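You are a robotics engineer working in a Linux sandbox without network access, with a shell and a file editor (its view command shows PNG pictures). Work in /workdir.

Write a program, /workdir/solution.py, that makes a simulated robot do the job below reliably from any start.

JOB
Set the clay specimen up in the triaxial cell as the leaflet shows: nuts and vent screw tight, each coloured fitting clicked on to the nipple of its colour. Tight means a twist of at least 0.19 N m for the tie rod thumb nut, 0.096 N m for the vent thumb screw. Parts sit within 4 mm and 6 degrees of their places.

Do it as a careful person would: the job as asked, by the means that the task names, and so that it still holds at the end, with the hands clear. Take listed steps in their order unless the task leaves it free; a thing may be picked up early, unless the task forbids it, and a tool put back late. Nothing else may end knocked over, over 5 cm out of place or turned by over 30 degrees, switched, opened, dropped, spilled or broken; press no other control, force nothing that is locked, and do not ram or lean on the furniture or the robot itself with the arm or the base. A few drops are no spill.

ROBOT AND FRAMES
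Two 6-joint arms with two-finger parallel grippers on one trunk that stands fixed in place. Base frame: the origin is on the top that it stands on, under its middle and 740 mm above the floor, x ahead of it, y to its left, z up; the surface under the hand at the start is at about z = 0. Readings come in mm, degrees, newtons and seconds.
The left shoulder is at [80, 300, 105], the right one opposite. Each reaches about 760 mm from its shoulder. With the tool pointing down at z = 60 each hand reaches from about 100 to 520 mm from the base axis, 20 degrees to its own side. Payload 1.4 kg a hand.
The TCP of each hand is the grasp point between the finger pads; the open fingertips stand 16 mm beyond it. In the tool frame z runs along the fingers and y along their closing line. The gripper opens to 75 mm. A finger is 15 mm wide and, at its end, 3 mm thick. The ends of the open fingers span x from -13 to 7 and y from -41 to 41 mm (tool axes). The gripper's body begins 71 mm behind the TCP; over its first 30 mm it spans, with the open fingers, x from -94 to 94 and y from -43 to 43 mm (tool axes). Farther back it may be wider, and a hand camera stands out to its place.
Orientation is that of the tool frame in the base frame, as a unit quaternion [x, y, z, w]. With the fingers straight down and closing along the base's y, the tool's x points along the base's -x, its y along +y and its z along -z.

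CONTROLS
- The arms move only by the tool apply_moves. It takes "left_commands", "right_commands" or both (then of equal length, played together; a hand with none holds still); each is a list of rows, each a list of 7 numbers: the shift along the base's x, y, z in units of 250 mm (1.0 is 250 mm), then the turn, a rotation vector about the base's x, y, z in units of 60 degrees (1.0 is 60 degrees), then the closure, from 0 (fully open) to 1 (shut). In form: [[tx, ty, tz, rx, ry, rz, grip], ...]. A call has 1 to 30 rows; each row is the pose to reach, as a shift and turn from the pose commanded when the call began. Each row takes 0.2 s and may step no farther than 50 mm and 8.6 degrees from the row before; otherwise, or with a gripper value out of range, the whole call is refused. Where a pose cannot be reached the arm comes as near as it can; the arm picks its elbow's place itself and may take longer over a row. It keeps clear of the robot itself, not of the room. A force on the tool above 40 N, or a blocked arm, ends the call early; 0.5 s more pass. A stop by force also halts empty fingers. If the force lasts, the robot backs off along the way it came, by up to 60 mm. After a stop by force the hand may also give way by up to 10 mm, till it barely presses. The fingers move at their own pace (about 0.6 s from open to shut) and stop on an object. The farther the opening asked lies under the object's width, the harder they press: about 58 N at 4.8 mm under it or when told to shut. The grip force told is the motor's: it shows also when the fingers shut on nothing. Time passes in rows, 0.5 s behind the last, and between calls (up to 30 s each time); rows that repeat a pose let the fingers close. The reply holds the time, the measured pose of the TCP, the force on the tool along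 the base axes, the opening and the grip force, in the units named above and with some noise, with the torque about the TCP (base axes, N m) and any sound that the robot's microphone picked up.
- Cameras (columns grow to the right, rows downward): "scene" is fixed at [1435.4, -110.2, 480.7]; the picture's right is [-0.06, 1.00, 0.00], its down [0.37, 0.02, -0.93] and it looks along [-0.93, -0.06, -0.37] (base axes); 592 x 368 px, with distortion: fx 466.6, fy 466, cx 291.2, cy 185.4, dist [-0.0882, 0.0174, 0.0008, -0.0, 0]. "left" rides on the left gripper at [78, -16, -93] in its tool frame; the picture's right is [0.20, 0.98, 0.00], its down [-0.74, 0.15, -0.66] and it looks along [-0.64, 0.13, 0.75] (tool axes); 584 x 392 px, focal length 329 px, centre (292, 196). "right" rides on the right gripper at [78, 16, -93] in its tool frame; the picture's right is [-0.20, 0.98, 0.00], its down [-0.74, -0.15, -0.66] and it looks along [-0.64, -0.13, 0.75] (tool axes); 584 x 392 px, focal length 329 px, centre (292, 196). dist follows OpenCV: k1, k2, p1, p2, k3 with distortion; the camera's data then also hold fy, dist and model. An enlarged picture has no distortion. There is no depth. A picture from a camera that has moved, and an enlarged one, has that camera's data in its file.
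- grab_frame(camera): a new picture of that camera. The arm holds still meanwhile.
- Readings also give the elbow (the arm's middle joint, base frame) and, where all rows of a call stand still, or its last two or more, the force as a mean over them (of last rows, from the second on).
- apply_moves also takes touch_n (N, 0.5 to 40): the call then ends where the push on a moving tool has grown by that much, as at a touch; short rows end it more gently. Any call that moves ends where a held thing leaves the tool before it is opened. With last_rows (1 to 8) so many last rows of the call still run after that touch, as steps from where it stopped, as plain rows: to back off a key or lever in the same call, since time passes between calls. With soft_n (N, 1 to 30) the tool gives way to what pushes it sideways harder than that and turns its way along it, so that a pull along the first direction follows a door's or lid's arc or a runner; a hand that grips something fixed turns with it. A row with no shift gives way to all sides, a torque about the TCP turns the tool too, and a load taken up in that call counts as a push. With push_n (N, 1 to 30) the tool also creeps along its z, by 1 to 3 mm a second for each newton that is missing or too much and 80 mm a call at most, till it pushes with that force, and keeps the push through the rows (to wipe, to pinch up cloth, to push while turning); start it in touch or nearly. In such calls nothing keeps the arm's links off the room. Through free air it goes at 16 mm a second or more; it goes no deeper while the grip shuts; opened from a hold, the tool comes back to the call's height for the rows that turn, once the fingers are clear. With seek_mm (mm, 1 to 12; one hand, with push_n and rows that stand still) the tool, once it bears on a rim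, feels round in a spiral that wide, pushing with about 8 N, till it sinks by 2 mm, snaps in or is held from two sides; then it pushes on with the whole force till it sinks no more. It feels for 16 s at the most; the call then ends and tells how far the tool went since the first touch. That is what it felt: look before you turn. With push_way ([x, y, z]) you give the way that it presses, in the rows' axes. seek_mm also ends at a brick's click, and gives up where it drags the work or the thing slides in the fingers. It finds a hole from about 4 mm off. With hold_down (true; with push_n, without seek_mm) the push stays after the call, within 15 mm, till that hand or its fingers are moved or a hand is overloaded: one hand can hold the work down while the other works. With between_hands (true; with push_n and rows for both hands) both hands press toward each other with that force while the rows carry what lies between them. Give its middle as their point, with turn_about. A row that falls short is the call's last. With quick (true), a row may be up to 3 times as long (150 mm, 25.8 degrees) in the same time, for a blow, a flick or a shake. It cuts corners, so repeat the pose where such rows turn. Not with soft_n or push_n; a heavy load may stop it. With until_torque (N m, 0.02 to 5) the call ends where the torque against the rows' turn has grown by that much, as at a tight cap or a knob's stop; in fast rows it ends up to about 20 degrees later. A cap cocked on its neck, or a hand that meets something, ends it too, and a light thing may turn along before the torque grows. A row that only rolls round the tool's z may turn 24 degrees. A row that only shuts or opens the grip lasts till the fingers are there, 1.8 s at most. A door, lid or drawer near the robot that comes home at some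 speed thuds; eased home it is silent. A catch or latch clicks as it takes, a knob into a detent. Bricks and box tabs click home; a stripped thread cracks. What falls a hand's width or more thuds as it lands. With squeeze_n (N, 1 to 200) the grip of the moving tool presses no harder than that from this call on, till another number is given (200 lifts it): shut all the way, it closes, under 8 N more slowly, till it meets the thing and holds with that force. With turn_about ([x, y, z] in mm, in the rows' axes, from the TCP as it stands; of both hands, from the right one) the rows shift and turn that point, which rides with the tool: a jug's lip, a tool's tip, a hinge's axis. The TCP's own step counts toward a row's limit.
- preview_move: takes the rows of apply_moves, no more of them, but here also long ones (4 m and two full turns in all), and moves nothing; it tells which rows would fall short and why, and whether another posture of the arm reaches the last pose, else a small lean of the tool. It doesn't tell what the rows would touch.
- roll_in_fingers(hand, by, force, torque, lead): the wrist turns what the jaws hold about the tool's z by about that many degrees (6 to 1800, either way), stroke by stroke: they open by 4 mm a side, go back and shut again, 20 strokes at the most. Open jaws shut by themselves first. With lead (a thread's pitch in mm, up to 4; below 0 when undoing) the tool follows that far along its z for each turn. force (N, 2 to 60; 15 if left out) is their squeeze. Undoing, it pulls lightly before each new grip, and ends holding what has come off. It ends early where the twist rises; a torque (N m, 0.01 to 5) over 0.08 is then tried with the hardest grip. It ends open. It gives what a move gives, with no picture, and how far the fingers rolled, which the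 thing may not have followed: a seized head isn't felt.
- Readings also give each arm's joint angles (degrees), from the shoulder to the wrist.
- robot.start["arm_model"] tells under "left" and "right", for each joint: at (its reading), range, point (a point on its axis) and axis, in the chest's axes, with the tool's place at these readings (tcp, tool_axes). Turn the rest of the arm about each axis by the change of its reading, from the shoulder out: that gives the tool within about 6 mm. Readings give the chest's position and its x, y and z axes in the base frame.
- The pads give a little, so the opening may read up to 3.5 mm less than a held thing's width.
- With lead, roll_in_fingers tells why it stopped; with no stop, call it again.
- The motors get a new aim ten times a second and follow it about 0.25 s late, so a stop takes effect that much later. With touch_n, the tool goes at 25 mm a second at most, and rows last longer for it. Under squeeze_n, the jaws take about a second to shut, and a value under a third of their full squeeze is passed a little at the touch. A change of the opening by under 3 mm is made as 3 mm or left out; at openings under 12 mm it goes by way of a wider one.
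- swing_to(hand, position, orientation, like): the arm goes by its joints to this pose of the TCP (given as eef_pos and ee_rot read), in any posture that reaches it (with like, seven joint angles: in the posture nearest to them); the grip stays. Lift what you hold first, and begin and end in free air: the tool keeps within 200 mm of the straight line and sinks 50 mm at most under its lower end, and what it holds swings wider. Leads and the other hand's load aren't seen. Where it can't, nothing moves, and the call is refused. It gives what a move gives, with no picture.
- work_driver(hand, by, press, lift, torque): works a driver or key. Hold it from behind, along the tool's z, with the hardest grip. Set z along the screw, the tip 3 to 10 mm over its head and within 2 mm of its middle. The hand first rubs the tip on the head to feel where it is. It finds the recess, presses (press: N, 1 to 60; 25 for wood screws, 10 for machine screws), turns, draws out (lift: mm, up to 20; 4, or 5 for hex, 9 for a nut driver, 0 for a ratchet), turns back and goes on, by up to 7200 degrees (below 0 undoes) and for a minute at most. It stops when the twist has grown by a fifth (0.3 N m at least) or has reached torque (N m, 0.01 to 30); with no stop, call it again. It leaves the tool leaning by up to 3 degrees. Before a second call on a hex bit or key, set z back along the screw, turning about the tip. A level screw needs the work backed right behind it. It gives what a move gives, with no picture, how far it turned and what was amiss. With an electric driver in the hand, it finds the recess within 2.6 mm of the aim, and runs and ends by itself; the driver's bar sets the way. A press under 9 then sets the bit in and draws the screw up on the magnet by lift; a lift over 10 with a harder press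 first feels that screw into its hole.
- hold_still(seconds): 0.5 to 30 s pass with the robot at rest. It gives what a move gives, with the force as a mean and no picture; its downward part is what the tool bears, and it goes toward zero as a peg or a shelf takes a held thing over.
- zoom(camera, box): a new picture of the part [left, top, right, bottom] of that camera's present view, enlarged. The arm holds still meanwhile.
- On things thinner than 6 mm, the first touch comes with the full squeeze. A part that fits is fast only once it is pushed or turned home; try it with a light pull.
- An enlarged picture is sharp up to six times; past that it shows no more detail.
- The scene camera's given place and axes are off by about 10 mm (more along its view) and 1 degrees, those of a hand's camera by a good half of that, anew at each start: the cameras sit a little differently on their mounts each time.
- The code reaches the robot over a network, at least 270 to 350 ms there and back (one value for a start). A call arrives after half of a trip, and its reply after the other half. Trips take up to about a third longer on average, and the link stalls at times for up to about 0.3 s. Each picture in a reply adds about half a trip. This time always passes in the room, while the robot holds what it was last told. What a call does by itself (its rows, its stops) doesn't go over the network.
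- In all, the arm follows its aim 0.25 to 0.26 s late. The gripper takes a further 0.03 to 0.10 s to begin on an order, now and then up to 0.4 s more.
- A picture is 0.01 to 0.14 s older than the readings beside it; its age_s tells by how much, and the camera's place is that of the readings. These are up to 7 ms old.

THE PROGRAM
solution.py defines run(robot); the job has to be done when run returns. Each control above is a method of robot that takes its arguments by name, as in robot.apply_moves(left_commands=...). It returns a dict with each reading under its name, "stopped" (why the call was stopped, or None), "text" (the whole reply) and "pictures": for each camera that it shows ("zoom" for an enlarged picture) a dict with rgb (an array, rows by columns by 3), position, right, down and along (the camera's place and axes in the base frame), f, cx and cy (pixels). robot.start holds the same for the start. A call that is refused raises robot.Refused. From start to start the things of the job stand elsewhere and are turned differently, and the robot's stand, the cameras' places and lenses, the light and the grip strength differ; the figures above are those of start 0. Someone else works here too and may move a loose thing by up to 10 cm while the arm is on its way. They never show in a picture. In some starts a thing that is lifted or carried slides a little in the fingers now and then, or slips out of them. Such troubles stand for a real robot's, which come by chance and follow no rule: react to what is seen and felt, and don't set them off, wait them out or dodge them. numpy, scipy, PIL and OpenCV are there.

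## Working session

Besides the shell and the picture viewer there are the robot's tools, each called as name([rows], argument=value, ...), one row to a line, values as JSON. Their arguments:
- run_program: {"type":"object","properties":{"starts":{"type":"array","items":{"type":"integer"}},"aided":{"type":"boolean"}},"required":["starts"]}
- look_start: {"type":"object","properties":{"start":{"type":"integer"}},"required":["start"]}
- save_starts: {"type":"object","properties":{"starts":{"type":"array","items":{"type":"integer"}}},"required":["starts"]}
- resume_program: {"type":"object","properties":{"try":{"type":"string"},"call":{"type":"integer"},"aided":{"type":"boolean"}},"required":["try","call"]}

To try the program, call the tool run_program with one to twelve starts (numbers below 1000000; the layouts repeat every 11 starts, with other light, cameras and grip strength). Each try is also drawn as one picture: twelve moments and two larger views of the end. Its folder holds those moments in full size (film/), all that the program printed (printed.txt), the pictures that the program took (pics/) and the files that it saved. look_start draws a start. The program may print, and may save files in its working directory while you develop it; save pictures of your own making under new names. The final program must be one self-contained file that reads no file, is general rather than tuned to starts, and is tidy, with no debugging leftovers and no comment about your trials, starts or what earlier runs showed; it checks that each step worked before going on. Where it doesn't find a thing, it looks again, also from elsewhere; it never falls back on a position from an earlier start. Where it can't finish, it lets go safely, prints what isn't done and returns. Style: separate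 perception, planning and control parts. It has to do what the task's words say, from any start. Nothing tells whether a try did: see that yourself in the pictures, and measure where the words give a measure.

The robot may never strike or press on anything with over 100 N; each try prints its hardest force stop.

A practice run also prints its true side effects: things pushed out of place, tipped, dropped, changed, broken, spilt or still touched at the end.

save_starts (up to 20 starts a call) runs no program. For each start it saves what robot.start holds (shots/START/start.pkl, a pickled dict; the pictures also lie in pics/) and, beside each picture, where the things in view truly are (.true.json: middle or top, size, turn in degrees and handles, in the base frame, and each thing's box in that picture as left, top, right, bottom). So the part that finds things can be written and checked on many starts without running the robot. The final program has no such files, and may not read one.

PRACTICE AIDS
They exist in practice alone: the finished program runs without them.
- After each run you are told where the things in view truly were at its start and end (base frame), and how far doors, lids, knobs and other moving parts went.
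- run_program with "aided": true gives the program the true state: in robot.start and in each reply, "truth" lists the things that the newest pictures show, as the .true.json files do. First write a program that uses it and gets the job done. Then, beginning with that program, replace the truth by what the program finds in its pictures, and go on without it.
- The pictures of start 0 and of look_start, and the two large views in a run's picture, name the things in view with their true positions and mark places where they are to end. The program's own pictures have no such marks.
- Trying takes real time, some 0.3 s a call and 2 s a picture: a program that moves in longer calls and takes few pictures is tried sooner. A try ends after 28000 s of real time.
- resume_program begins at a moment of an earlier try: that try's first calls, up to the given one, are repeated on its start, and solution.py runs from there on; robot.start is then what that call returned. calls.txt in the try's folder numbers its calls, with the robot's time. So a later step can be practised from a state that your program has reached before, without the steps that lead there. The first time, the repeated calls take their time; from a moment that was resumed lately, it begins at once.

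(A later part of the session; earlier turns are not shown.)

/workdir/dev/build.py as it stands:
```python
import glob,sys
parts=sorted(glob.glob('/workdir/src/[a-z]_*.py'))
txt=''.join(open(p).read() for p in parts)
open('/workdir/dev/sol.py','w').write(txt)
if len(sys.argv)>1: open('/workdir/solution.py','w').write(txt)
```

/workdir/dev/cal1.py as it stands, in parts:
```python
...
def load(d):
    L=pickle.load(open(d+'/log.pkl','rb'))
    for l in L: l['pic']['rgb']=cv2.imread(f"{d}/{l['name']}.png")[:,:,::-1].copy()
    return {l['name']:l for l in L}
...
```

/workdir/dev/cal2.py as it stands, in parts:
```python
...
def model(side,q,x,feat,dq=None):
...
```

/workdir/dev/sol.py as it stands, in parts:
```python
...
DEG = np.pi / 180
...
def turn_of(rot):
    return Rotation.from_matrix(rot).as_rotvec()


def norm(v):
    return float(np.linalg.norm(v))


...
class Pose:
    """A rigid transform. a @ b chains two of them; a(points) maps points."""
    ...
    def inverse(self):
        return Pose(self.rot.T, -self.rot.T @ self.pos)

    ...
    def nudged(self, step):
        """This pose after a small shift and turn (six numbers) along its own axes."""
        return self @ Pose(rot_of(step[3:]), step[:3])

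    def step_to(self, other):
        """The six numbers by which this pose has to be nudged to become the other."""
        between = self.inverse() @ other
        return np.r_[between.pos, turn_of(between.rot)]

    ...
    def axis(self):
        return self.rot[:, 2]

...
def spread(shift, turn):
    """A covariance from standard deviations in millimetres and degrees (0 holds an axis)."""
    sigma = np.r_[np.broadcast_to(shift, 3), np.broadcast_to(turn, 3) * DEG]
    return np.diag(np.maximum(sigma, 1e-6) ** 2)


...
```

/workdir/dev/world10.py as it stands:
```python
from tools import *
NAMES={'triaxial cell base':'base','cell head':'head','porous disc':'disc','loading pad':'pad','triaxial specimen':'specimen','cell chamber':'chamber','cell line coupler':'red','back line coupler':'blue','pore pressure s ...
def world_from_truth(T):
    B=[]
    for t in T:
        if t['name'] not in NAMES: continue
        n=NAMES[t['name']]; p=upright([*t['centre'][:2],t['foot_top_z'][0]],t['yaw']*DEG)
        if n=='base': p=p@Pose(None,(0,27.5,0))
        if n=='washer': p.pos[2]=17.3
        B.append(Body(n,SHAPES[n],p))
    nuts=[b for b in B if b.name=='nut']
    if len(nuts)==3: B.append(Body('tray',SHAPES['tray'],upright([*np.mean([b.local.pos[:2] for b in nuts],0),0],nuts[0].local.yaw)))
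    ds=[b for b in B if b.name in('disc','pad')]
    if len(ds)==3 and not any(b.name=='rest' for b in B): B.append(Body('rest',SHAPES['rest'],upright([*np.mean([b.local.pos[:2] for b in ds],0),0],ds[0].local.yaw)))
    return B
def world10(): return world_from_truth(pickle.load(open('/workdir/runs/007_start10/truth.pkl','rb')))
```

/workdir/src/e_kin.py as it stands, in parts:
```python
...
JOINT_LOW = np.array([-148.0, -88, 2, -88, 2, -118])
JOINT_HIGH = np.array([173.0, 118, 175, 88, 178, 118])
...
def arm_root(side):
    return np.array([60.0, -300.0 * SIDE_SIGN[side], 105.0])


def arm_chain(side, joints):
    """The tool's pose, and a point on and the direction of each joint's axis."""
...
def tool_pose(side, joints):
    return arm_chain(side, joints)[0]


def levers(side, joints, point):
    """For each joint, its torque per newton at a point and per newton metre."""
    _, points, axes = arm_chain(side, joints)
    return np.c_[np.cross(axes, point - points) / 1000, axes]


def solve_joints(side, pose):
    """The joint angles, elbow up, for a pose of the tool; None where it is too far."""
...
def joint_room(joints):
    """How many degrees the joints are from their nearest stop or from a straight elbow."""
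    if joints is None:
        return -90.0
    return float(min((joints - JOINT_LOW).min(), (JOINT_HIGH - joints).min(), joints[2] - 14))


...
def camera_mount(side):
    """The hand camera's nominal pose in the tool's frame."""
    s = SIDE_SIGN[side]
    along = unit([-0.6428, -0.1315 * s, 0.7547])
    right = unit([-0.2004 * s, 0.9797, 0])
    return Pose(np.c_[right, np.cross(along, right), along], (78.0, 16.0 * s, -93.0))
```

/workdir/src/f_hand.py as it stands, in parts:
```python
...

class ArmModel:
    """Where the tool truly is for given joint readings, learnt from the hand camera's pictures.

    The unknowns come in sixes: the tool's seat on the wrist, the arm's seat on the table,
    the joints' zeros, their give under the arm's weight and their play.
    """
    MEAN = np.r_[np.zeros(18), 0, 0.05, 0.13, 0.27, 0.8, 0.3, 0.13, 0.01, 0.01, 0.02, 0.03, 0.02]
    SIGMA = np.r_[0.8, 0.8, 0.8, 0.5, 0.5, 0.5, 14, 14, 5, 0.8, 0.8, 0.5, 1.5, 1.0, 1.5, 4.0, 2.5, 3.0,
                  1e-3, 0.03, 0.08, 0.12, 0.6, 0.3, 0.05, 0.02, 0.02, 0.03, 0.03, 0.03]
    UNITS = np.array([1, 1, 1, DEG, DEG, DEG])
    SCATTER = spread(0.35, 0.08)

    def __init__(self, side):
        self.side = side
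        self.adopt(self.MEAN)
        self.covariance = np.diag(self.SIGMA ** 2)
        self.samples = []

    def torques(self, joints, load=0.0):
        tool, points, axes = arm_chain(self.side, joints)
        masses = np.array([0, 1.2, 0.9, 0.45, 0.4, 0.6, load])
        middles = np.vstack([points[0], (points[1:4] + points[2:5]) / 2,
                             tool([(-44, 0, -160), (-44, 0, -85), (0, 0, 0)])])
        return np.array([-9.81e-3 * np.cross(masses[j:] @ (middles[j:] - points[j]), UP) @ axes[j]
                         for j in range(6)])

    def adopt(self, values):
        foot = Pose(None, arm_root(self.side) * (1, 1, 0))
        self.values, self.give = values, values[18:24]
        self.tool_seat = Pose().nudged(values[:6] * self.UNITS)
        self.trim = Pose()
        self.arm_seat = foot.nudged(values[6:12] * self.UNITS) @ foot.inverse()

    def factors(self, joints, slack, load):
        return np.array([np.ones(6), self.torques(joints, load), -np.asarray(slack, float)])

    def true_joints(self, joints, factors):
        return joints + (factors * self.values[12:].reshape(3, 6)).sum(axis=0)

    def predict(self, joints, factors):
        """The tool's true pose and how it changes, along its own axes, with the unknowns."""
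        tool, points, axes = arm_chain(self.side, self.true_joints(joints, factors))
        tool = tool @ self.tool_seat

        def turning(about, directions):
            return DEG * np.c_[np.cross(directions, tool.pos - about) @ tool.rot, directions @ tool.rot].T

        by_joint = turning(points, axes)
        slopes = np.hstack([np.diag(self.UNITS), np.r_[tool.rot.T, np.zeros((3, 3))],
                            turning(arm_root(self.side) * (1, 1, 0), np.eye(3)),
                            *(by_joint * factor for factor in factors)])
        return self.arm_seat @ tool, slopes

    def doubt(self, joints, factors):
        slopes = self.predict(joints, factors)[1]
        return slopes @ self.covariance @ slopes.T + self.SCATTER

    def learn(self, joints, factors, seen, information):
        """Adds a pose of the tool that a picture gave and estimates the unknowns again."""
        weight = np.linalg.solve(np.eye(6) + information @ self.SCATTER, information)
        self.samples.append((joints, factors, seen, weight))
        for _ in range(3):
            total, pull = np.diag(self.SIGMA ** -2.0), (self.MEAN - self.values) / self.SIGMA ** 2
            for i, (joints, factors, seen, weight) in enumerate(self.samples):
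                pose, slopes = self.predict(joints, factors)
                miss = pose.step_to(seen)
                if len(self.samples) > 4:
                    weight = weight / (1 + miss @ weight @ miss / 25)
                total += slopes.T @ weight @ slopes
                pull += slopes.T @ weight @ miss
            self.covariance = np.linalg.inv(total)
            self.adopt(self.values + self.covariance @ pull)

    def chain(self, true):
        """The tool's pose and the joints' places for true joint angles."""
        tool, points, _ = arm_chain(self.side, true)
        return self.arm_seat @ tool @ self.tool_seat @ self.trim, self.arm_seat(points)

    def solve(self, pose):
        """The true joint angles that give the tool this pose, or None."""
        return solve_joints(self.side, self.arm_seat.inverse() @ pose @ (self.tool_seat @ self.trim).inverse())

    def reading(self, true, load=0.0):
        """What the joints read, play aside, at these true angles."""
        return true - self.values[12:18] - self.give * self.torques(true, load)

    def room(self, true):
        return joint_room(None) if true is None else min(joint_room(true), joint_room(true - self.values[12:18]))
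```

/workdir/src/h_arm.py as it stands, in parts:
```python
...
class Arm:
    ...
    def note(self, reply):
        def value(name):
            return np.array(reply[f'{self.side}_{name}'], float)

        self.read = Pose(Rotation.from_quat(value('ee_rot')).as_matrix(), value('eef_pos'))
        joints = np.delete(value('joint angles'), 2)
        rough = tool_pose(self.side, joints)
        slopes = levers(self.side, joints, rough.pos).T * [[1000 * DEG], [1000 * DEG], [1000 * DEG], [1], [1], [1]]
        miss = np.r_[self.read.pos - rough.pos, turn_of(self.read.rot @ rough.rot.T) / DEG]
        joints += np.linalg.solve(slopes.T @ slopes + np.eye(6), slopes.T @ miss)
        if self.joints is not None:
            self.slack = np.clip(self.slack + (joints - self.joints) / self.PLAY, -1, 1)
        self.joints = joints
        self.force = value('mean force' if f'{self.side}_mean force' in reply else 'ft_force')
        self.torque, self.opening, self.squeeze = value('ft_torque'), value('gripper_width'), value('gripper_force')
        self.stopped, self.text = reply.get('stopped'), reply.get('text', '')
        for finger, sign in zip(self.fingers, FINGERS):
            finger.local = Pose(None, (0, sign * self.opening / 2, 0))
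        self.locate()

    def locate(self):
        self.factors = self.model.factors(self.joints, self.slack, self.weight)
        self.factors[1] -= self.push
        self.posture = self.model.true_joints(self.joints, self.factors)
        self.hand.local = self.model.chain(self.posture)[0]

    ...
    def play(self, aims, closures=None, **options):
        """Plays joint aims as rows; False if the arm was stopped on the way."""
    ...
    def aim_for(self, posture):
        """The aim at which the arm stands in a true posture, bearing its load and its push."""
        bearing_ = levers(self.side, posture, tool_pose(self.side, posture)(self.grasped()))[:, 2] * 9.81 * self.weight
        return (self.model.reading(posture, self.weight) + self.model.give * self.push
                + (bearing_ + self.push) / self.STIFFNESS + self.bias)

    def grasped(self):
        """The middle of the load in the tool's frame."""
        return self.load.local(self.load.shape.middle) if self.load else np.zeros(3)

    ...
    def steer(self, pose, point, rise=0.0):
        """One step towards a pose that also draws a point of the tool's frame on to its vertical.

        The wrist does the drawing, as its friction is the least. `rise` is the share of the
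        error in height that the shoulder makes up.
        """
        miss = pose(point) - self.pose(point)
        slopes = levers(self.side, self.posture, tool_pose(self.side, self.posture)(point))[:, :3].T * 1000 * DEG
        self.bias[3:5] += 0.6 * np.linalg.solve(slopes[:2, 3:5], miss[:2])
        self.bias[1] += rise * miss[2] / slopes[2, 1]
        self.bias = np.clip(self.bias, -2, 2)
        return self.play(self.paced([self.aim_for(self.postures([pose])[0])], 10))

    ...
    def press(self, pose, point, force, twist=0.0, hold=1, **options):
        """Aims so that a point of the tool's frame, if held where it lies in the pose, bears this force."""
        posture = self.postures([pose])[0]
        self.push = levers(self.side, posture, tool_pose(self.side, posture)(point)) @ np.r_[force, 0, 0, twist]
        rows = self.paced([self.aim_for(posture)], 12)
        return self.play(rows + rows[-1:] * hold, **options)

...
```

```bash
cd /workdir; export OMP_NUM_THREADS=1; python3 - <<'EOF'
p='/workdir/src/f_hand.py'; s=open(p).read()
s=s[:s.index("class ArmModel:")]+'''class ArmModel:
    """Where the tool truly is for given joint readings, learnt from the hand camera's pictures.

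    The unknowns come in sixes: the tool's seat on the wrist, the arm's seat on the table,
    the joints' zeros, their give under load and their play. The last three are a shift of
    the tool that the joints make up between them.
    """
    MEAN = np.r_[np.zeros(18), 0, 0.045, 0.08, 0.33, 0.8, 0.3, 0.13, 0.01, 0.01, 0.02, 0.03, 0.02, 0, 0, 0]
    SIGMA = np.r_[0.8, 0.8, 0.8, 0.5, 0.5, 0.5, 4, 4, 2, 0.8, 0.8, 0.5, 1.5, 1.0, 1.5, 4.0, 2.5, 3.0,
                  1e-3, 0.02, 0.05, 0.1, 0.5, 0.3, 0.05, 0.02, 0.02, 0.03, 0.03, 0.03, 16, 12, 6]
    UNITS = np.array([1, 1, 1, DEG, DEG, DEG])
    SCATTER = spread(0.5, 0.09)
    STRAIGHTEST = 40.0

    def __init__(self, side):
        self.side = side
        self.adopt(self.MEAN)
        self.covariance = np.diag(self.SIGMA ** 2)
        self.samples = []

    def torques(self, joints, load=0.0):
        tool, points, axes = arm_chain(self.side, joints)
        masses = np.array([0, 1.2, 0.9, 0.45, 0.4, 0.6, load])
        middles = np.vstack([points[0], (points[1:4] + points[2:5]) / 2,
                             tool([(-44, 0, -160), (-44, 0, -85), (0, 0, 0)])])
        moments = np.array([masses[j:] @ (middles[j:] - points[j]) for j in range(6)])
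        return 9.81e-3 * (moments[:, 0] * axes[:, 1] - moments[:, 1] * axes[:, 0])

    def shares(self, joints):
        """The joints' turns that shift the tool by a millimetre along each axis."""
        lever = levers(self.side, joints)
        return lever @ np.linalg.inv(lever.T @ lever + 0.012 ** 2 * np.eye(6))[:, :3] / 1000 / DEG

    def adopt(self, values):
        foot = Pose(None, arm_root(self.side) * (1, 1, 0))
        self.values, self.zeros, self.give, self.shift = values, values[12:18], values[18:24], values[30:]
        self.tool_seat = Pose().nudged(values[:6] * self.UNITS)
        self.trim = Pose()
        self.arm_seat = foot.nudged(values[6:12] * self.UNITS) @ foot.inverse()
        stretched = np.array([0, 60, self.STRAIGHTEST, 30, 90, 0])
        self.elbow_limit = self.STRAIGHTEST + max(self.shares(stretched)[2] @ self.shift, -8)

    def factors(self, joints, slack=np.zeros(6), load=0.0, push=0.0):
        """How the true joint angles change with the unknowns."""
        return np.hstack([np.eye(6), np.diag(self.torques(joints, load) - push), -np.diag(slack), self.shares(joints)])

    def true_joints(self, joints, factors):
        return joints + factors @ self.values[12:]

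    def predict(self, joints, factors):
        """The tool's true pose and how it changes, along its own axes, with the unknowns."""
        tool, points, axes = arm_chain(self.side, self.true_joints(joints, factors))
        tool = tool @ self.tool_seat

        def turning(about, directions):
            return DEG * np.c_[np.cross(directions, tool.pos - about) @ tool.rot, directions @ tool.rot].T

        slopes = np.hstack([np.diag(self.UNITS), np.r_[tool.rot.T, np.zeros((3, 3))],
                            turning(arm_root(self.side) * (1, 1, 0), np.eye(3)), turning(points, axes) @ factors])
        return self.arm_seat @ tool, slopes

    def doubt(self, joints, factors):
        slopes = self.predict(joints, factors)[1]
        return slopes @ self.covariance @ slopes.T + self.SCATTER

    def learn(self, joints, factors, seen, information):
        """Adds a pose of the tool that a picture gave and estimates the unknowns again."""
        weight = np.linalg.solve(np.eye(6) + information @ self.SCATTER, information)
        self.samples.append((joints, factors, seen, weight))
        for _ in range(3):
            total, pull = np.diag(self.SIGMA ** -2.0), (self.MEAN - self.values) / self.SIGMA ** 2
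            for joints, factors, seen, weight in self.samples:
                pose, slopes = self.predict(joints, factors)
                miss = pose.step_to(seen)
                if len(self.samples) > 4:
                    weight = weight / (1 + miss @ weight @ miss / 25)
                total += slopes.T @ weight @ slopes
                pull += slopes.T @ weight @ miss
            self.covariance = np.linalg.inv(total)
            self.adopt(self.values + self.covariance @ pull)

    def chain(self, true):
        """The tool's pose and the joints' places for true joint angles."""
        tool, points, _ = arm_chain(self.side, true)
        return self.arm_seat @ tool @ self.tool_seat @ self.trim, self.arm_seat(points)

    def solve(self, pose):
        """The true joint angles that give the tool this pose, or None."""
        return solve_joints(self.side, self.arm_seat.inverse() @ pose @ (self.tool_seat @ self.trim).inverse())

    def reading(self, true, load=0.0, push=0.0):
        """What the joints read, play aside, at these true angles."""
        joints = true - self.zeros
        for _ in range(20):
            miss = true - self.true_joints(joints, self.factors(joints, load=load, push=push))
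            joints = joints + miss
            if np.abs(miss).max() < 0.01 or joints[2] < self.STRAIGHTEST - 6:
                break
        return joints

    def room(self, true):
        """How many degrees a posture is from the joints' stops and from a straight elbow."""
        if true is None:
            return -90.0
        return min(joint_room(true), joint_room(true - self.zeros), true[2] - self.elbow_limit)
'''
open(p,'w').write(s)
p='/workdir/src/e_kin.py'; s=open(p).read()
s=s.replace('''def levers(side, joints, point):
    """For each joint, its torque per newton at a point and per newton metre."""
    _, points, axes = arm_chain(side, joints)
    return np.c_[np.cross(axes, point - points) / 1000, axes]''','''def levers(side, joints, point=(0, 0, 0)):
    """For each joint, its torque per newton at a point of the tool's frame and per newton metre."""
    tool, points, axes = arm_chain(side, joints)
    return np.c_[np.cross(axes, tool(point) - points) / 1000, axes]''')
s=s.replace('''    """How many degrees the joints are from their nearest stop or from a straight elbow."""
    if joints is None:
        return -90.0
    return float(min((joints - JOINT_LOW).min(), (JOINT_HIGH - joints).min(), joints[2] - 14))''','''    return float(min((joints - JOINT_LOW).min(), (JOINT_HIGH - joints).min()))''')
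open(p,'w').write(s)
p='/workdir/src/h_arm.py'; s=open(p).read()
s=s.replace("levers(self.side, joints, rough.pos)","levers(self.side, joints)")
s=s.replace("self.model.factors(self.joints, self.slack, self.weight)\n        self.factors[1] -= self.push\n","self.model.factors(self.joints, self.slack, self.weight, self.push)\n")
s=s.replace("tool_pose(self.side, posture)(self.grasped())","self.grasped()").replace("tool_pose(self.side, self.posture)(point)","point").replace("tool_pose(self.side, posture)(point)","point")
s=s.replace('''        return (self.model.reading(posture, self.weight) + self.model.give * self.push
                + (bearing_ + self.push) / self.STIFFNESS + self.bias)''','''        return self.model.reading(posture, self.weight, self.push) + (bearing_ + self.push) / self.STIFFNESS + self.bias''')
open(p,'w').write(s)
EOF
python3 dev/build.py; cd dev; cat > t_model2.py <<'EOF'
from world10 import *
import time
FAR=pickle.load(open('far22.pkl','rb'))
for st in (10,21):
    K0=pickle.load(open(f'known{st}.pkl','rb'))
    for side in('left','right'):
        R,p=K0[side]['mount']; mount=Pose(R,p)
        A=[d for d in pickle.load(open(f'cal{st}.pkl','rb')) if d['side']==side]; prev=A[0]['q']
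        M=ArmModel(side); errs=[]; t=time.time()
        K=np.zeros((6,6)); K[:3,:3]=R.T; K[3:,3:]=R.T; K[:3,3:]=R.T@np.cross(np.eye(3),p).T
        for d in A:
            dq=d['q']-prev; prev=d['q']
            if d['sup'][0]<.85: continue
            q=solve_joints(side,Pose(*d['read'])@camera_mount(side).inverse())
            fac=M.factors(q,np.tanh(dq/2),0); seen=Pose(*d['true'])@mount.inverse()
            errs.append(M.predict(q,fac)[0].step_to(seen)/M.UNITS)
            M.learn(q,fac,seen,K.T@np.linalg.inv(d['cov'])@K)
        print(st,side,np.linalg.norm(np.array(errs)[:,:3],axis=1).round(1))
        if (st,side)==(10,'right'):
            for d in FAR:
                fac=M.factors(d['qq'],np.array([-1,1,-1,1,-1,-1.])); seen=Pose(*d['true'])@mount.inverse(); P=M.predict(d['qq'],fac)[0]
                print('  far',d['name'],seen.pos-P.pos,turn_of(seen.rot@P.rot.T)/DEG)
            for d in FAR: M.learn(d['qq'],M.factors(d['qq'],np.array([-1,1,-1,1,-1,-1.])),Pose(*d['true'])@mount.inverse(),np.linalg.inv(spread(.6,.1)))
        q0=np.array([0,25.5,75,80,90,0.]); P=M.predict(q0,M.factors(q0))[0]
        print(M.values[:30].reshape(-1,6),M.values[30:],'start error',P.pos-tool_pose(side,q0).pos,'elbow',M.elbow_limit)
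        K0[side].update(values=M.values,cov=M.covariance)
    pickle.dump(K0,open(f'known{st}.pkl','wb'))
EOF
timeout 500 python3 t_model2.py
```

```text
10 left [5.2 2.1 2.3 1.3 0.5 0.6 1.  0.5 0.2 0.2 0.8 0.6 0.4 0.4 0.4 0.1 0.5 0.2 1.2 0.1 0.5 0.4 0.4 0.9 1.4 0.3 1.1 0.7 0.7 0.1 1.  0.4 0.3 1.3 2.1 1.2 0.2 0.7]
[[ 0.07 -0.18 -0.1  -0.04 -0.27  0.14]
 [-1.73  0.77 -0.21  0.16 -1.03  0.01]
 [-0.06  0.14  0.01  1.01 -0.54 -2.89]
 [ 0.    0.04  0.08  0.28  0.68  0.3 ]
 [ 0.14  0.02  0.    0.01  0.03  0.02]] [ 9.55 -1.   -2.72] start error [-0.1   0.3  -0.09] elbow 32.365757720540145
10 right [29.2  1.2  1.8  0.7  0.6  0.6  0.6  0.8  0.4  0.8  1.3  0.2  0.5  0.3  0.4  0.8  1.2  0.4  0.4  0.3  0.9  0.4  0.8  0.9  0.7  0.4  0.9  0.3  0.2  1.8  0.6  1.1  0.5
  0.4]
  far h0_620 [-2.34 -3.89  2.35] [ 0.04 -0.4  -0.3 ]
  far h0_660 [-3.06 -3.08  1.98] [ 0.   -0.38 -0.24]
  far h0_690 [-2.65 -3.12  2.51] [ 0.05 -0.43 -0.28]
  far h0_710 [-4.99 -3.61  2.94] [ 0.06 -0.83 -0.23]
  far h80_620 [-2.11 -2.51  0.19] [-0.32  0.01 -0.64]
  far h80_660 [-4.27 -2.17  1.76] [-0.06  0.27 -0.37]
  far h80_690 [-4.19 -2.26  1.86] [-0.02  0.24 -0.42]
  far h80_710 [-4.33 -3.06  2.31] [ 0.31  0.4  -0.29]
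  far h80_730 [-4.32 -2.85  2.25] [ 0.33  0.43 -0.26]
  far h80_745 [-2.08 -2.    2.08] [ 0.1   0.46 -0.31]
[[-0.42 -0.04 -0.66 -0.17  0.12  0.02]
 [ 0.23  1.22  4.63  0.01 -0.84  0.03]
 [ 0.29  0.07  0.5  -6.3   2.36  0.3 ]
 [ 0.    0.03  0.04  0.41  1.41  0.3 ]
 [ 0.1  -0.    0.01  0.02  0.03  0.01]] [-22.85   3.96  -1.08] start error [-0.68  0.43  0.07] elbow 60.32167810477834
21 left [4.9 6.2 0.8 0.5 1.8 1.7 0.7 0.4 0.3 0.2 0.6 0.8 0.7 0.5 0.3 0.4 0.5 0.7 0.3 1.3 0.3 0.3 0.6 0.7 0.4 1.1 0.5 1.1 0.7 0.9 0.4 0.8 0.7 0.5 0.4 1.1 1.9 1.3 0.4 1.2]
[[-0.25 -0.03  0.01 -0.2   0.1   0.08]
 [-1.87  0.33 -0.17  0.12 -1.04  0.01]
 [-0.09  0.17 -0.01  1.04 -0.57 -2.68]
 [ 0.    0.04  0.08  0.31  0.83  0.3 ]
 [ 0.14  0.02  0.01  0.01  0.03  0.02]] [ 9.45 -0.84 -3.21] start error [ 0.01  0.23 -0.52] elbow 32.58210700616409
21 right [23.9  2.9  4.1  4.7  2.9  2.   1.4  1.8  1.3  1.8  0.6  4.6  1.1  1.   0.3  0.2  0.4  0.6  0.8  0.2  0.3  0.6  0.8  1.2  1.   1.   9.6  0.9  0.6  0.6  0.8  0.5  0.5
  0.6]
[[-4.4  -2.08  4.36 -0.95  0.81  0.6 ]
 [-0.04  0.91  0.4   0.01 -0.77  0.04]
 [ 0.37  0.05 -0.28 -5.79  2.37 -0.57]
 [ 0.    0.04  0.07  0.29  0.89  0.3 ]
 [ 0.14 -0.    0.01  0.01  0.03  0.02]] [-22.68   4.1   -0.22] start error [ 4.34 -2.08 -5.89] elbow 59.941201037268044
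```

```bash
cd /workdir; ls; ls src dev runs | head -120; wc -l src/*.py dev/exp.py
```

```text
dev
pics
runs
shots
solution.py
src
start0
v
dev:
__pycache__
blk.py
build.py
cal1.py
cal10.pkl
cal2.py
cal21.pkl
cal3.py
cal4.py
cal5.py
dims.pkl
dims.py
dims2.py
dry.py
exp.py
far22.pkl
feas.py
fing0.py
fing1.py
fing2.py
gen_poses.py
gripviews.pkl
gv.py
kin0.py
known10.pkl
known21.pkl
lag2.py
lag3.py
lag4.py
lagplot.py
lib.py
mont.py
p1.py
p2.py
poses.pkl
q1.py
q2.py
q3.py
q4.py
q5.py
reach.py
show.py
sol.py
t_model.py
t_model2.py
tools.py
world10.py

runs:
002_start10
003_start10
004_start10
005_start10
006_start10
007_start10
008_start10
008_start21
009_start10
009_start21
010_start10
011_start10
012_start10
013_start10
014_start10
015_start10
016_start10
017_start10
018_start10
019_start10
020_start10
021_start10
022_start10

src:
a_geometry.py
b_parts.py
c_consts.py
d_fit.py
e_kin.py
f_hand.py
g_plan.py
h_arm.py
  277 src/a_geometry.py
   84 src/b_parts.py
    5 src/c_consts.py
  244 src/d_fit.py
   84 src/e_kin.py
  134 src/f_hand.py
   93 src/g_plan.py
  175 src/h_arm.py
  155 dev/exp.py
 1251 total
```

```bash
cd /workdir; cat src/a_geometry.py src/b_parts.py src/c_consts.py
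```

```text
"""Sets a clay specimen up in a triaxial cell with a two-armed robot."""
from functools import cached_property

import cv2
import numpy as np
from scipy.spatial import ConvexHull
from scipy.spatial.transform import Rotation

# =====================================================================================
# Geometry (millimetres; angles in radians unless a name or comment says degrees)
# =====================================================================================
DEG = np.pi / 180
UP = np.array([0.0, 0.0, 1.0])


def rot_x(a):
    c, s = np.cos(a), np.sin(a)
    return np.array([[1, 0, 0], [0, c, -s], [0, s, c]])


def rot_y(a):
    c, s = np.cos(a), np.sin(a)
    return np.array([[c, 0, s], [0, 1, 0], [-s, 0, c]])


def rot_z(a):
    c, s = np.cos(a), np.sin(a)
    return np.array([[c, -s, 0], [s, c, 0], [0, 0, 1]])


def rot_of(vector):
    return cv2.Rodrigues(np.asarray(vector, float))[0]


def turn_of(rot):
    return Rotation.from_matrix(rot).as_rotvec()


def norm(v):
    return float(np.linalg.norm(v))


def unit(v):
    return np.asarray(v, float) / max(norm(v), 1e-12)


def wrap(angle, period=2 * np.pi):
    return (angle + period / 2) % period - period / 2


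def heading(angle):
    return np.array([np.cos(angle), np.sin(angle), 0.0])


def bearing(v):
    return float(np.arctan2(v[1], v[0]))


def turn_between(a, b):
    """The shortest turn that takes direction a to direction b."""
    axis = np.cross(a, b)
    return unit(axis) * np.arctan2(norm(axis), np.dot(a, b))


class Pose:
    """A rigid transform. a @ b chains two of them; a(points) maps points."""

    def __init__(self, rot=None, pos=(0, 0, 0)):
        self.rot = np.eye(3) if rot is None else np.array(rot, float)
        self.pos = np.array(pos, float)

    def __matmul__(self, other):
        return Pose(self.rot @ other.rot, self.rot @ other.pos + self.pos)

    def __call__(self, points):
        return np.asarray(points, float) @ self.rot.T + self.pos

    def inverse(self):
        return Pose(self.rot.T, -self.rot.T @ self.pos)

    def shifted(self, shift):
        return Pose(self.rot, self.pos + shift)

    def turned(self, turn, about):
        rot = rot_of(turn)
        return Pose(rot @ self.rot, rot @ (self.pos - about) + about)

    def nudged(self, step):
        """This pose after a small shift and turn (six numbers) along its own axes."""
        return self @ Pose(rot_of(step[3:]), step[:3])

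    def step_to(self, other):
        """The six numbers by which this pose has to be nudged to become the other."""
        between = self.inverse() @ other
        return np.r_[between.pos, turn_of(between.rot)]

    def towards(self, other, share):
        return self.nudged(share * self.step_to(other))

    @property
    def axis(self):
        return self.rot[:, 2]

    @property
    def yaw(self):
        return bearing(self.rot[:, 0])

    @property
    def lean(self):
        return float(np.arccos(np.clip(self.rot[2, 2], -1, 1)))


def upright(pos, yaw=0.0):
    return Pose(rot_z(yaw), pos)


class Frame:
    """A pose that may ride on another frame and that a fit may change."""

    def __init__(self, local, parent=None):
        self.local, self.parent = local, parent

    @property
    def pose(self):
        return self.local if self.parent is None else self.parent.pose @ self.local

    def chain(self):
        return [self] + (self.parent.chain() if self.parent else [])

    def attach(self, parent):
        """Makes the frame ride on another one from where it is now."""
        self.local = self.pose if parent is None else parent.pose.inverse() @ self.pose
        self.parent = parent


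class Shape:
    """Upright cylinders and convex blocks, with the edges that they show in a picture."""

    def __init__(self, opaque=True):
        self.opaque = opaque
        self.drums = []   # cylinders: x, y, radius, foot, top, bore
        self.blocks = []  # convex solids: rows of plane equations
        self.rims = []    # level circles: x, y, radius, height
        self.walls = []   # outlines of cylinders: x, y, radius, foot, top
        self.lines = []   # straight edges: both ends
        self.corners = []  # the blocks' corner points

    def drum(self, radius, foot, top, at=(0, 0), rims=(True, True), bore=0.0, outline=True):
        self.drums.append((*at, radius, foot, top, bore))
        if outline:
            self.walls.append((*at, radius, foot, top))
        for height, shown in zip((foot, top), rims):
            if shown:
                self.rim(radius, height, at)
        return self

    def rim(self, radius, height, at=(0, 0)):
        self.rims.append((*at, radius, height))
        return self

    def block(self, corners):
        planes = ConvexHull(corners).equations
        self.blocks.append(np.unique(planes.round(5), axis=0))
        self.corners.append(np.array(corners, float))
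        return self

    def box(self, low, high, edges=True):
        corners = np.array([[x, y, z] for z in (low[2], high[2]) for x, y in (
            (low[0], low[1]), (high[0], low[1]), (high[0], high[1]), (low[0], high[1]))], float)
        if edges:
            self.lines += [(corners[4 + i], corners[4 + (i + 1) % 4]) for i in range(4)]
        return self.block(corners)

    def edge_points(self, eye, focal, spacing):
        """Points about `spacing` pixels apart on the edges, with tangents and edge numbers."""
        points, tangents = [], []

        def count(length, middle, least, most):
            return int(np.clip(length * focal / max(norm(middle - eye), 20) / spacing, least, most))

        for x, y, radius, z in self.rims:
            n = count(2 * np.pi * radius, np.array([x, y, z]), 8, 120)
            angle = np.arange(n) * 2 * np.pi / n
            cos, sin = np.cos(angle), np.sin(angle)
            points.append(np.c_[x + radius * cos, y + radius * sin, np.full(n, z)])
            tangents.append(np.c_[-sin, cos, np.zeros(n)])
        lines = list(self.lines)
        for x, y, radius, foot, top in self.walls:
            way = eye - (x, y, eye[2])
            half = np.arccos(min(1.0, radius / max(norm(way), 1e-6)))
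            for side in (-1, 1):
                at = radius * heading(bearing(way) + side * half) + (x, y, 0)
                lines.append((at + foot * UP, at + top * UP))
        for a, b in lines:
            n = count(norm(b - a), (a + b) / 2, 1, 80)
            points.append(a + np.outer((np.arange(n) + 0.5) / n, b - a))
            tangents.append(np.tile(unit(b - a), (n, 1)))
        numbers = np.concatenate([np.full(len(p), i) for i, p in enumerate(points)])
        return np.vstack(points), np.vstack(tangents), numbers

    def hides(self, eye, points, grow):
        """Which points the solids, grown by `grow`, hide from the eye."""
        ray = points - eye
        ray[np.abs(ray) < 1e-9] = 1e-9
        hidden = np.zeros(len(points), bool)
        if not self.opaque:
            return hidden
        square = ray[:, 0] ** 2 + ray[:, 1] ** 2
        for x, y, radius, foot, top, _ in self.drums:
            off = eye[:2] - (x, y)
            middle = -(ray[:, :2] @ off) / square
            room = middle ** 2 - (off @ off - (radius + grow) ** 2) / square
            half = np.sqrt(np.maximum(room, 0))
            a, b = (foot - grow - eye[2]) / ray[:, 2], (top + grow - eye[2]) / ray[:, 2]
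            enter = np.maximum(np.maximum(middle - half, np.minimum(a, b)), 0)
            hidden |= enter < np.minimum(np.minimum(middle + half, np.maximum(a, b)), 1)
        for planes in self.blocks:
            slope = ray @ planes[:, :3].T
            slope[np.abs(slope) < 1e-9] = 1e-9
            cross = (grow - planes[:, :3] @ eye - planes[:, 3]) / slope
            enter = np.maximum(np.where(slope < 0, cross, 0).max(axis=1), 0)
            hidden |= enter < np.minimum(np.where(slope > 0, cross, 1).min(axis=1), 1)
        return hidden

    def distance(self, points):
        """How far the points lie outside the solids (negative inside)."""
        nearest = np.full(len(points), 1e4)
        for x, y, radius, foot, top, bore in self.drums:
            out = np.hypot(points[:, 0] - x, points[:, 1] - y)
            out = np.maximum(out - radius, bore - out) if bore else out - radius
            off = np.maximum(foot - points[:, 2], points[:, 2] - top)
            gap = np.where((out > 0) & (off > 0), np.hypot(out, off), np.maximum(out, off))
            nearest = np.minimum(nearest, gap)
        for planes in self.blocks:
            nearest = np.minimum(nearest, (points @ planes[:, :3].T + planes[:, 3]).max(axis=1))
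        return nearest

    @cached_property
    def skin(self):
        """Points a few millimetres apart along the blocks' ridges and round the cylinders."""
        points = []
        for corners in self.corners:
            faces = ConvexHull(corners).simplices
            for a, b in {tuple(sorted(face[[i, i - 1]])) for face in faces for i in range(3)}:
                points.append(np.linspace(corners[a], corners[b], 2 + int(norm(corners[a] - corners[b]) / 9)))
        for x, y, radius, foot, top, _ in self.drums:
            ring = [radius * heading(a) for a in np.linspace(0, 2 * np.pi, 7 + int(radius / 2))[1:]]
            rows = 2 + int((top - foot) / max(5, radius / 2))
            points += [np.add(ring, (x, y, z)) for z in np.linspace(foot, top, rows)]
        points = np.vstack(points)
        return points[np.unique((points / 2).round(), axis=0, return_index=True)[1]]

    @cached_property
    def bounds(self):
        return self.skin.min(axis=0) - 1, self.skin.max(axis=0) + 1

    @cached_property
    def middle(self):
        return (self.bounds[0] + self.bounds[1]) / 2

    @cached_property
    def extent(self):
        return float(np.linalg.norm(self.skin - self.middle, axis=1).max())

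    def gap(self, points, limit):
        """The least distance of the points from the solids, if it is under the limit."""
        low, high = self.bounds
        near = points[((points > low - limit) & (points < high + limit)).all(axis=1)]
        return min(limit, self.distance(near).min()) if len(near) else limit


class Body(Frame):
    """A shape in a place."""

    def __init__(self, name, shape, local, parent=None):
        super().__init__(local, parent)
        self.name, self.shape = name, shape


# =====================================================================================
# The parts. Each has its origin at the middle of its foot and z along its axis.
# =====================================================================================
PLATE_TOP, SPIGOT_TOP, PEDESTAL_TOP, ROD_TOP = 22.0, 29.0, 38.0, 198.0
RODS = [58.0 * heading(a * DEG)[:2] for a in (90, 210, 330)]
NIPPLES = {'yellow': (52.0, -102.0), 'blue': (0.0, -102.0), 'red': (-52.0, -102.0)}
NIPPLE_FOOT, NIPPLE_TOP = 26.5, 39.5
VENT_HOLE = (0.0, -33.0)
HEAD_THICK, BOSS_TOP = 13.0, 35.0
CHAMBER_HEIGHT, CHAMBER_WALL = 142.0, 42.0
FITTING_HEIGHT = {'yellow': 50.0, 'blue': 34.0, 'red': 34.0}


def base_shape():
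    """The cell's base, with its origin under the pedestal and the nipples towards -y."""
    shape = Shape().box((-79.7, -135.0, 0), (79.7, 79.7, PLATE_TOP))
    for at in RODS:
        shape.drum(3.85, PLATE_TOP, ROD_TOP - 0.3, at, rims=(True, False))
    shape.drum(38.2, PLATE_TOP, SPIGOT_TOP - 2, rims=(True, False))
    shape.drum(18.8, SPIGOT_TOP, PEDESTAL_TOP - 0.3)
    for at in NIPPLES.values():
        shape.rim(15.1, PLATE_TOP, at).drum(8.9, PLATE_TOP, NIPPLE_FOOT - 0.2, at)
        shape.drum(3.8, NIPPLE_FOOT, NIPPLE_TOP - 1.2, at, rims=(False, True))
    return shape


def head_shape():
    shape = Shape().drum(69.8, 0.2, HEAD_THICK - 0.2).drum(14.9, HEAD_THICK, BOSS_TOP - 0.3)
    shape.rim(6.1, BOSS_TOP).rim(3.1, HEAD_THICK, VENT_HOLE)
    for at in RODS:
        shape.rim(4.45, HEAD_THICK, at)
    return shape


def fitting_shape(colour):
    return Shape().drum(10.4, 0.2, 14.5).drum(10.3, 14.5, FITTING_HEIGHT[colour] - 1.2, rims=(False, True))


def chamber_shape():
    shape = Shape(opaque=False).drum(45.0, 0, CHAMBER_HEIGHT, bore=39.0)
    return shape.rim(39.0, 0).rim(39.0, CHAMBER_HEIGHT)


def tray_shape():
    """The board that carries the washers, nuts, ram and vent screw, with its origin amid the nuts."""
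    shape = Shape().box((-88.0, -100.0, 0), (150.0, 30.0, 8.0))
    return shape.drum(16.0, 8, 38, (120, 0)).drum(14.0, 8, 19.7, (120, -70))


def leaflet_shape():
    """The leaning board and the room over its foot, with its face towards -y."""
    corners = [(x, y, z) for x in (-210, 210) for y, z in ((-92, 0), (55, 265), (68, 265), (96, 0))]
    shape = Shape().block(corners)
    shape.lines = [(np.array(corners[a], float), np.array(corners[b], float))
                   for a, b in ((0, 1), (4, 5), (0, 4), (1, 5))]
    return shape


def rest_shape():
    shape = Shape().box((-100, -30, 0), (100, 30, 8))
    for x in (-70, 0, 70):
        shape.drum(13.0, 8, 16, (x, 0), rims=(True, False))
    return shape


SHAPES = {
    'base': base_shape(),
    'head': head_shape(),
    'chamber': chamber_shape(),
    'disc': Shape().drum(18.9, 0.1, 7.9),
    'specimen': Shape().drum(18.9, 0.2, 75.8),
    'pad': Shape().drum(18.9, 0.2, 13.5).drum(10.7, 13.5, 15.8, rims=(False, True)),
    'washer': Shape().drum(10.8, 0.1, 2.9).rim(4.7, 3.0),
    'nut': Shape().drum(13.15, 6.1, 15.5).rim(4.4, 16.0),
    'ram': Shape().drum(6.0, 0, 76.0, rims=(False, False)).drum(11.0, 76.0, 89.8),
    'vent screw': Shape().drum(6.0, 8.0, 34.0, rims=(False, False)).drum(10.85, 34.0, 44.8),
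    'rest': rest_shape(),
    'leaflet': leaflet_shape(),
    'trunk': Shape().drum(50, 0, 70).drum(24, 70, 900),
    'tray': tray_shape(),
    **{colour: fitting_shape(colour) for colour in NIPPLES},
}

PIXEL_OFFSET = 0.5
EDGE_ERROR = 0.12
PIXEL_NOISE = 0.4
PIXEL_BIAS = 0.2
```

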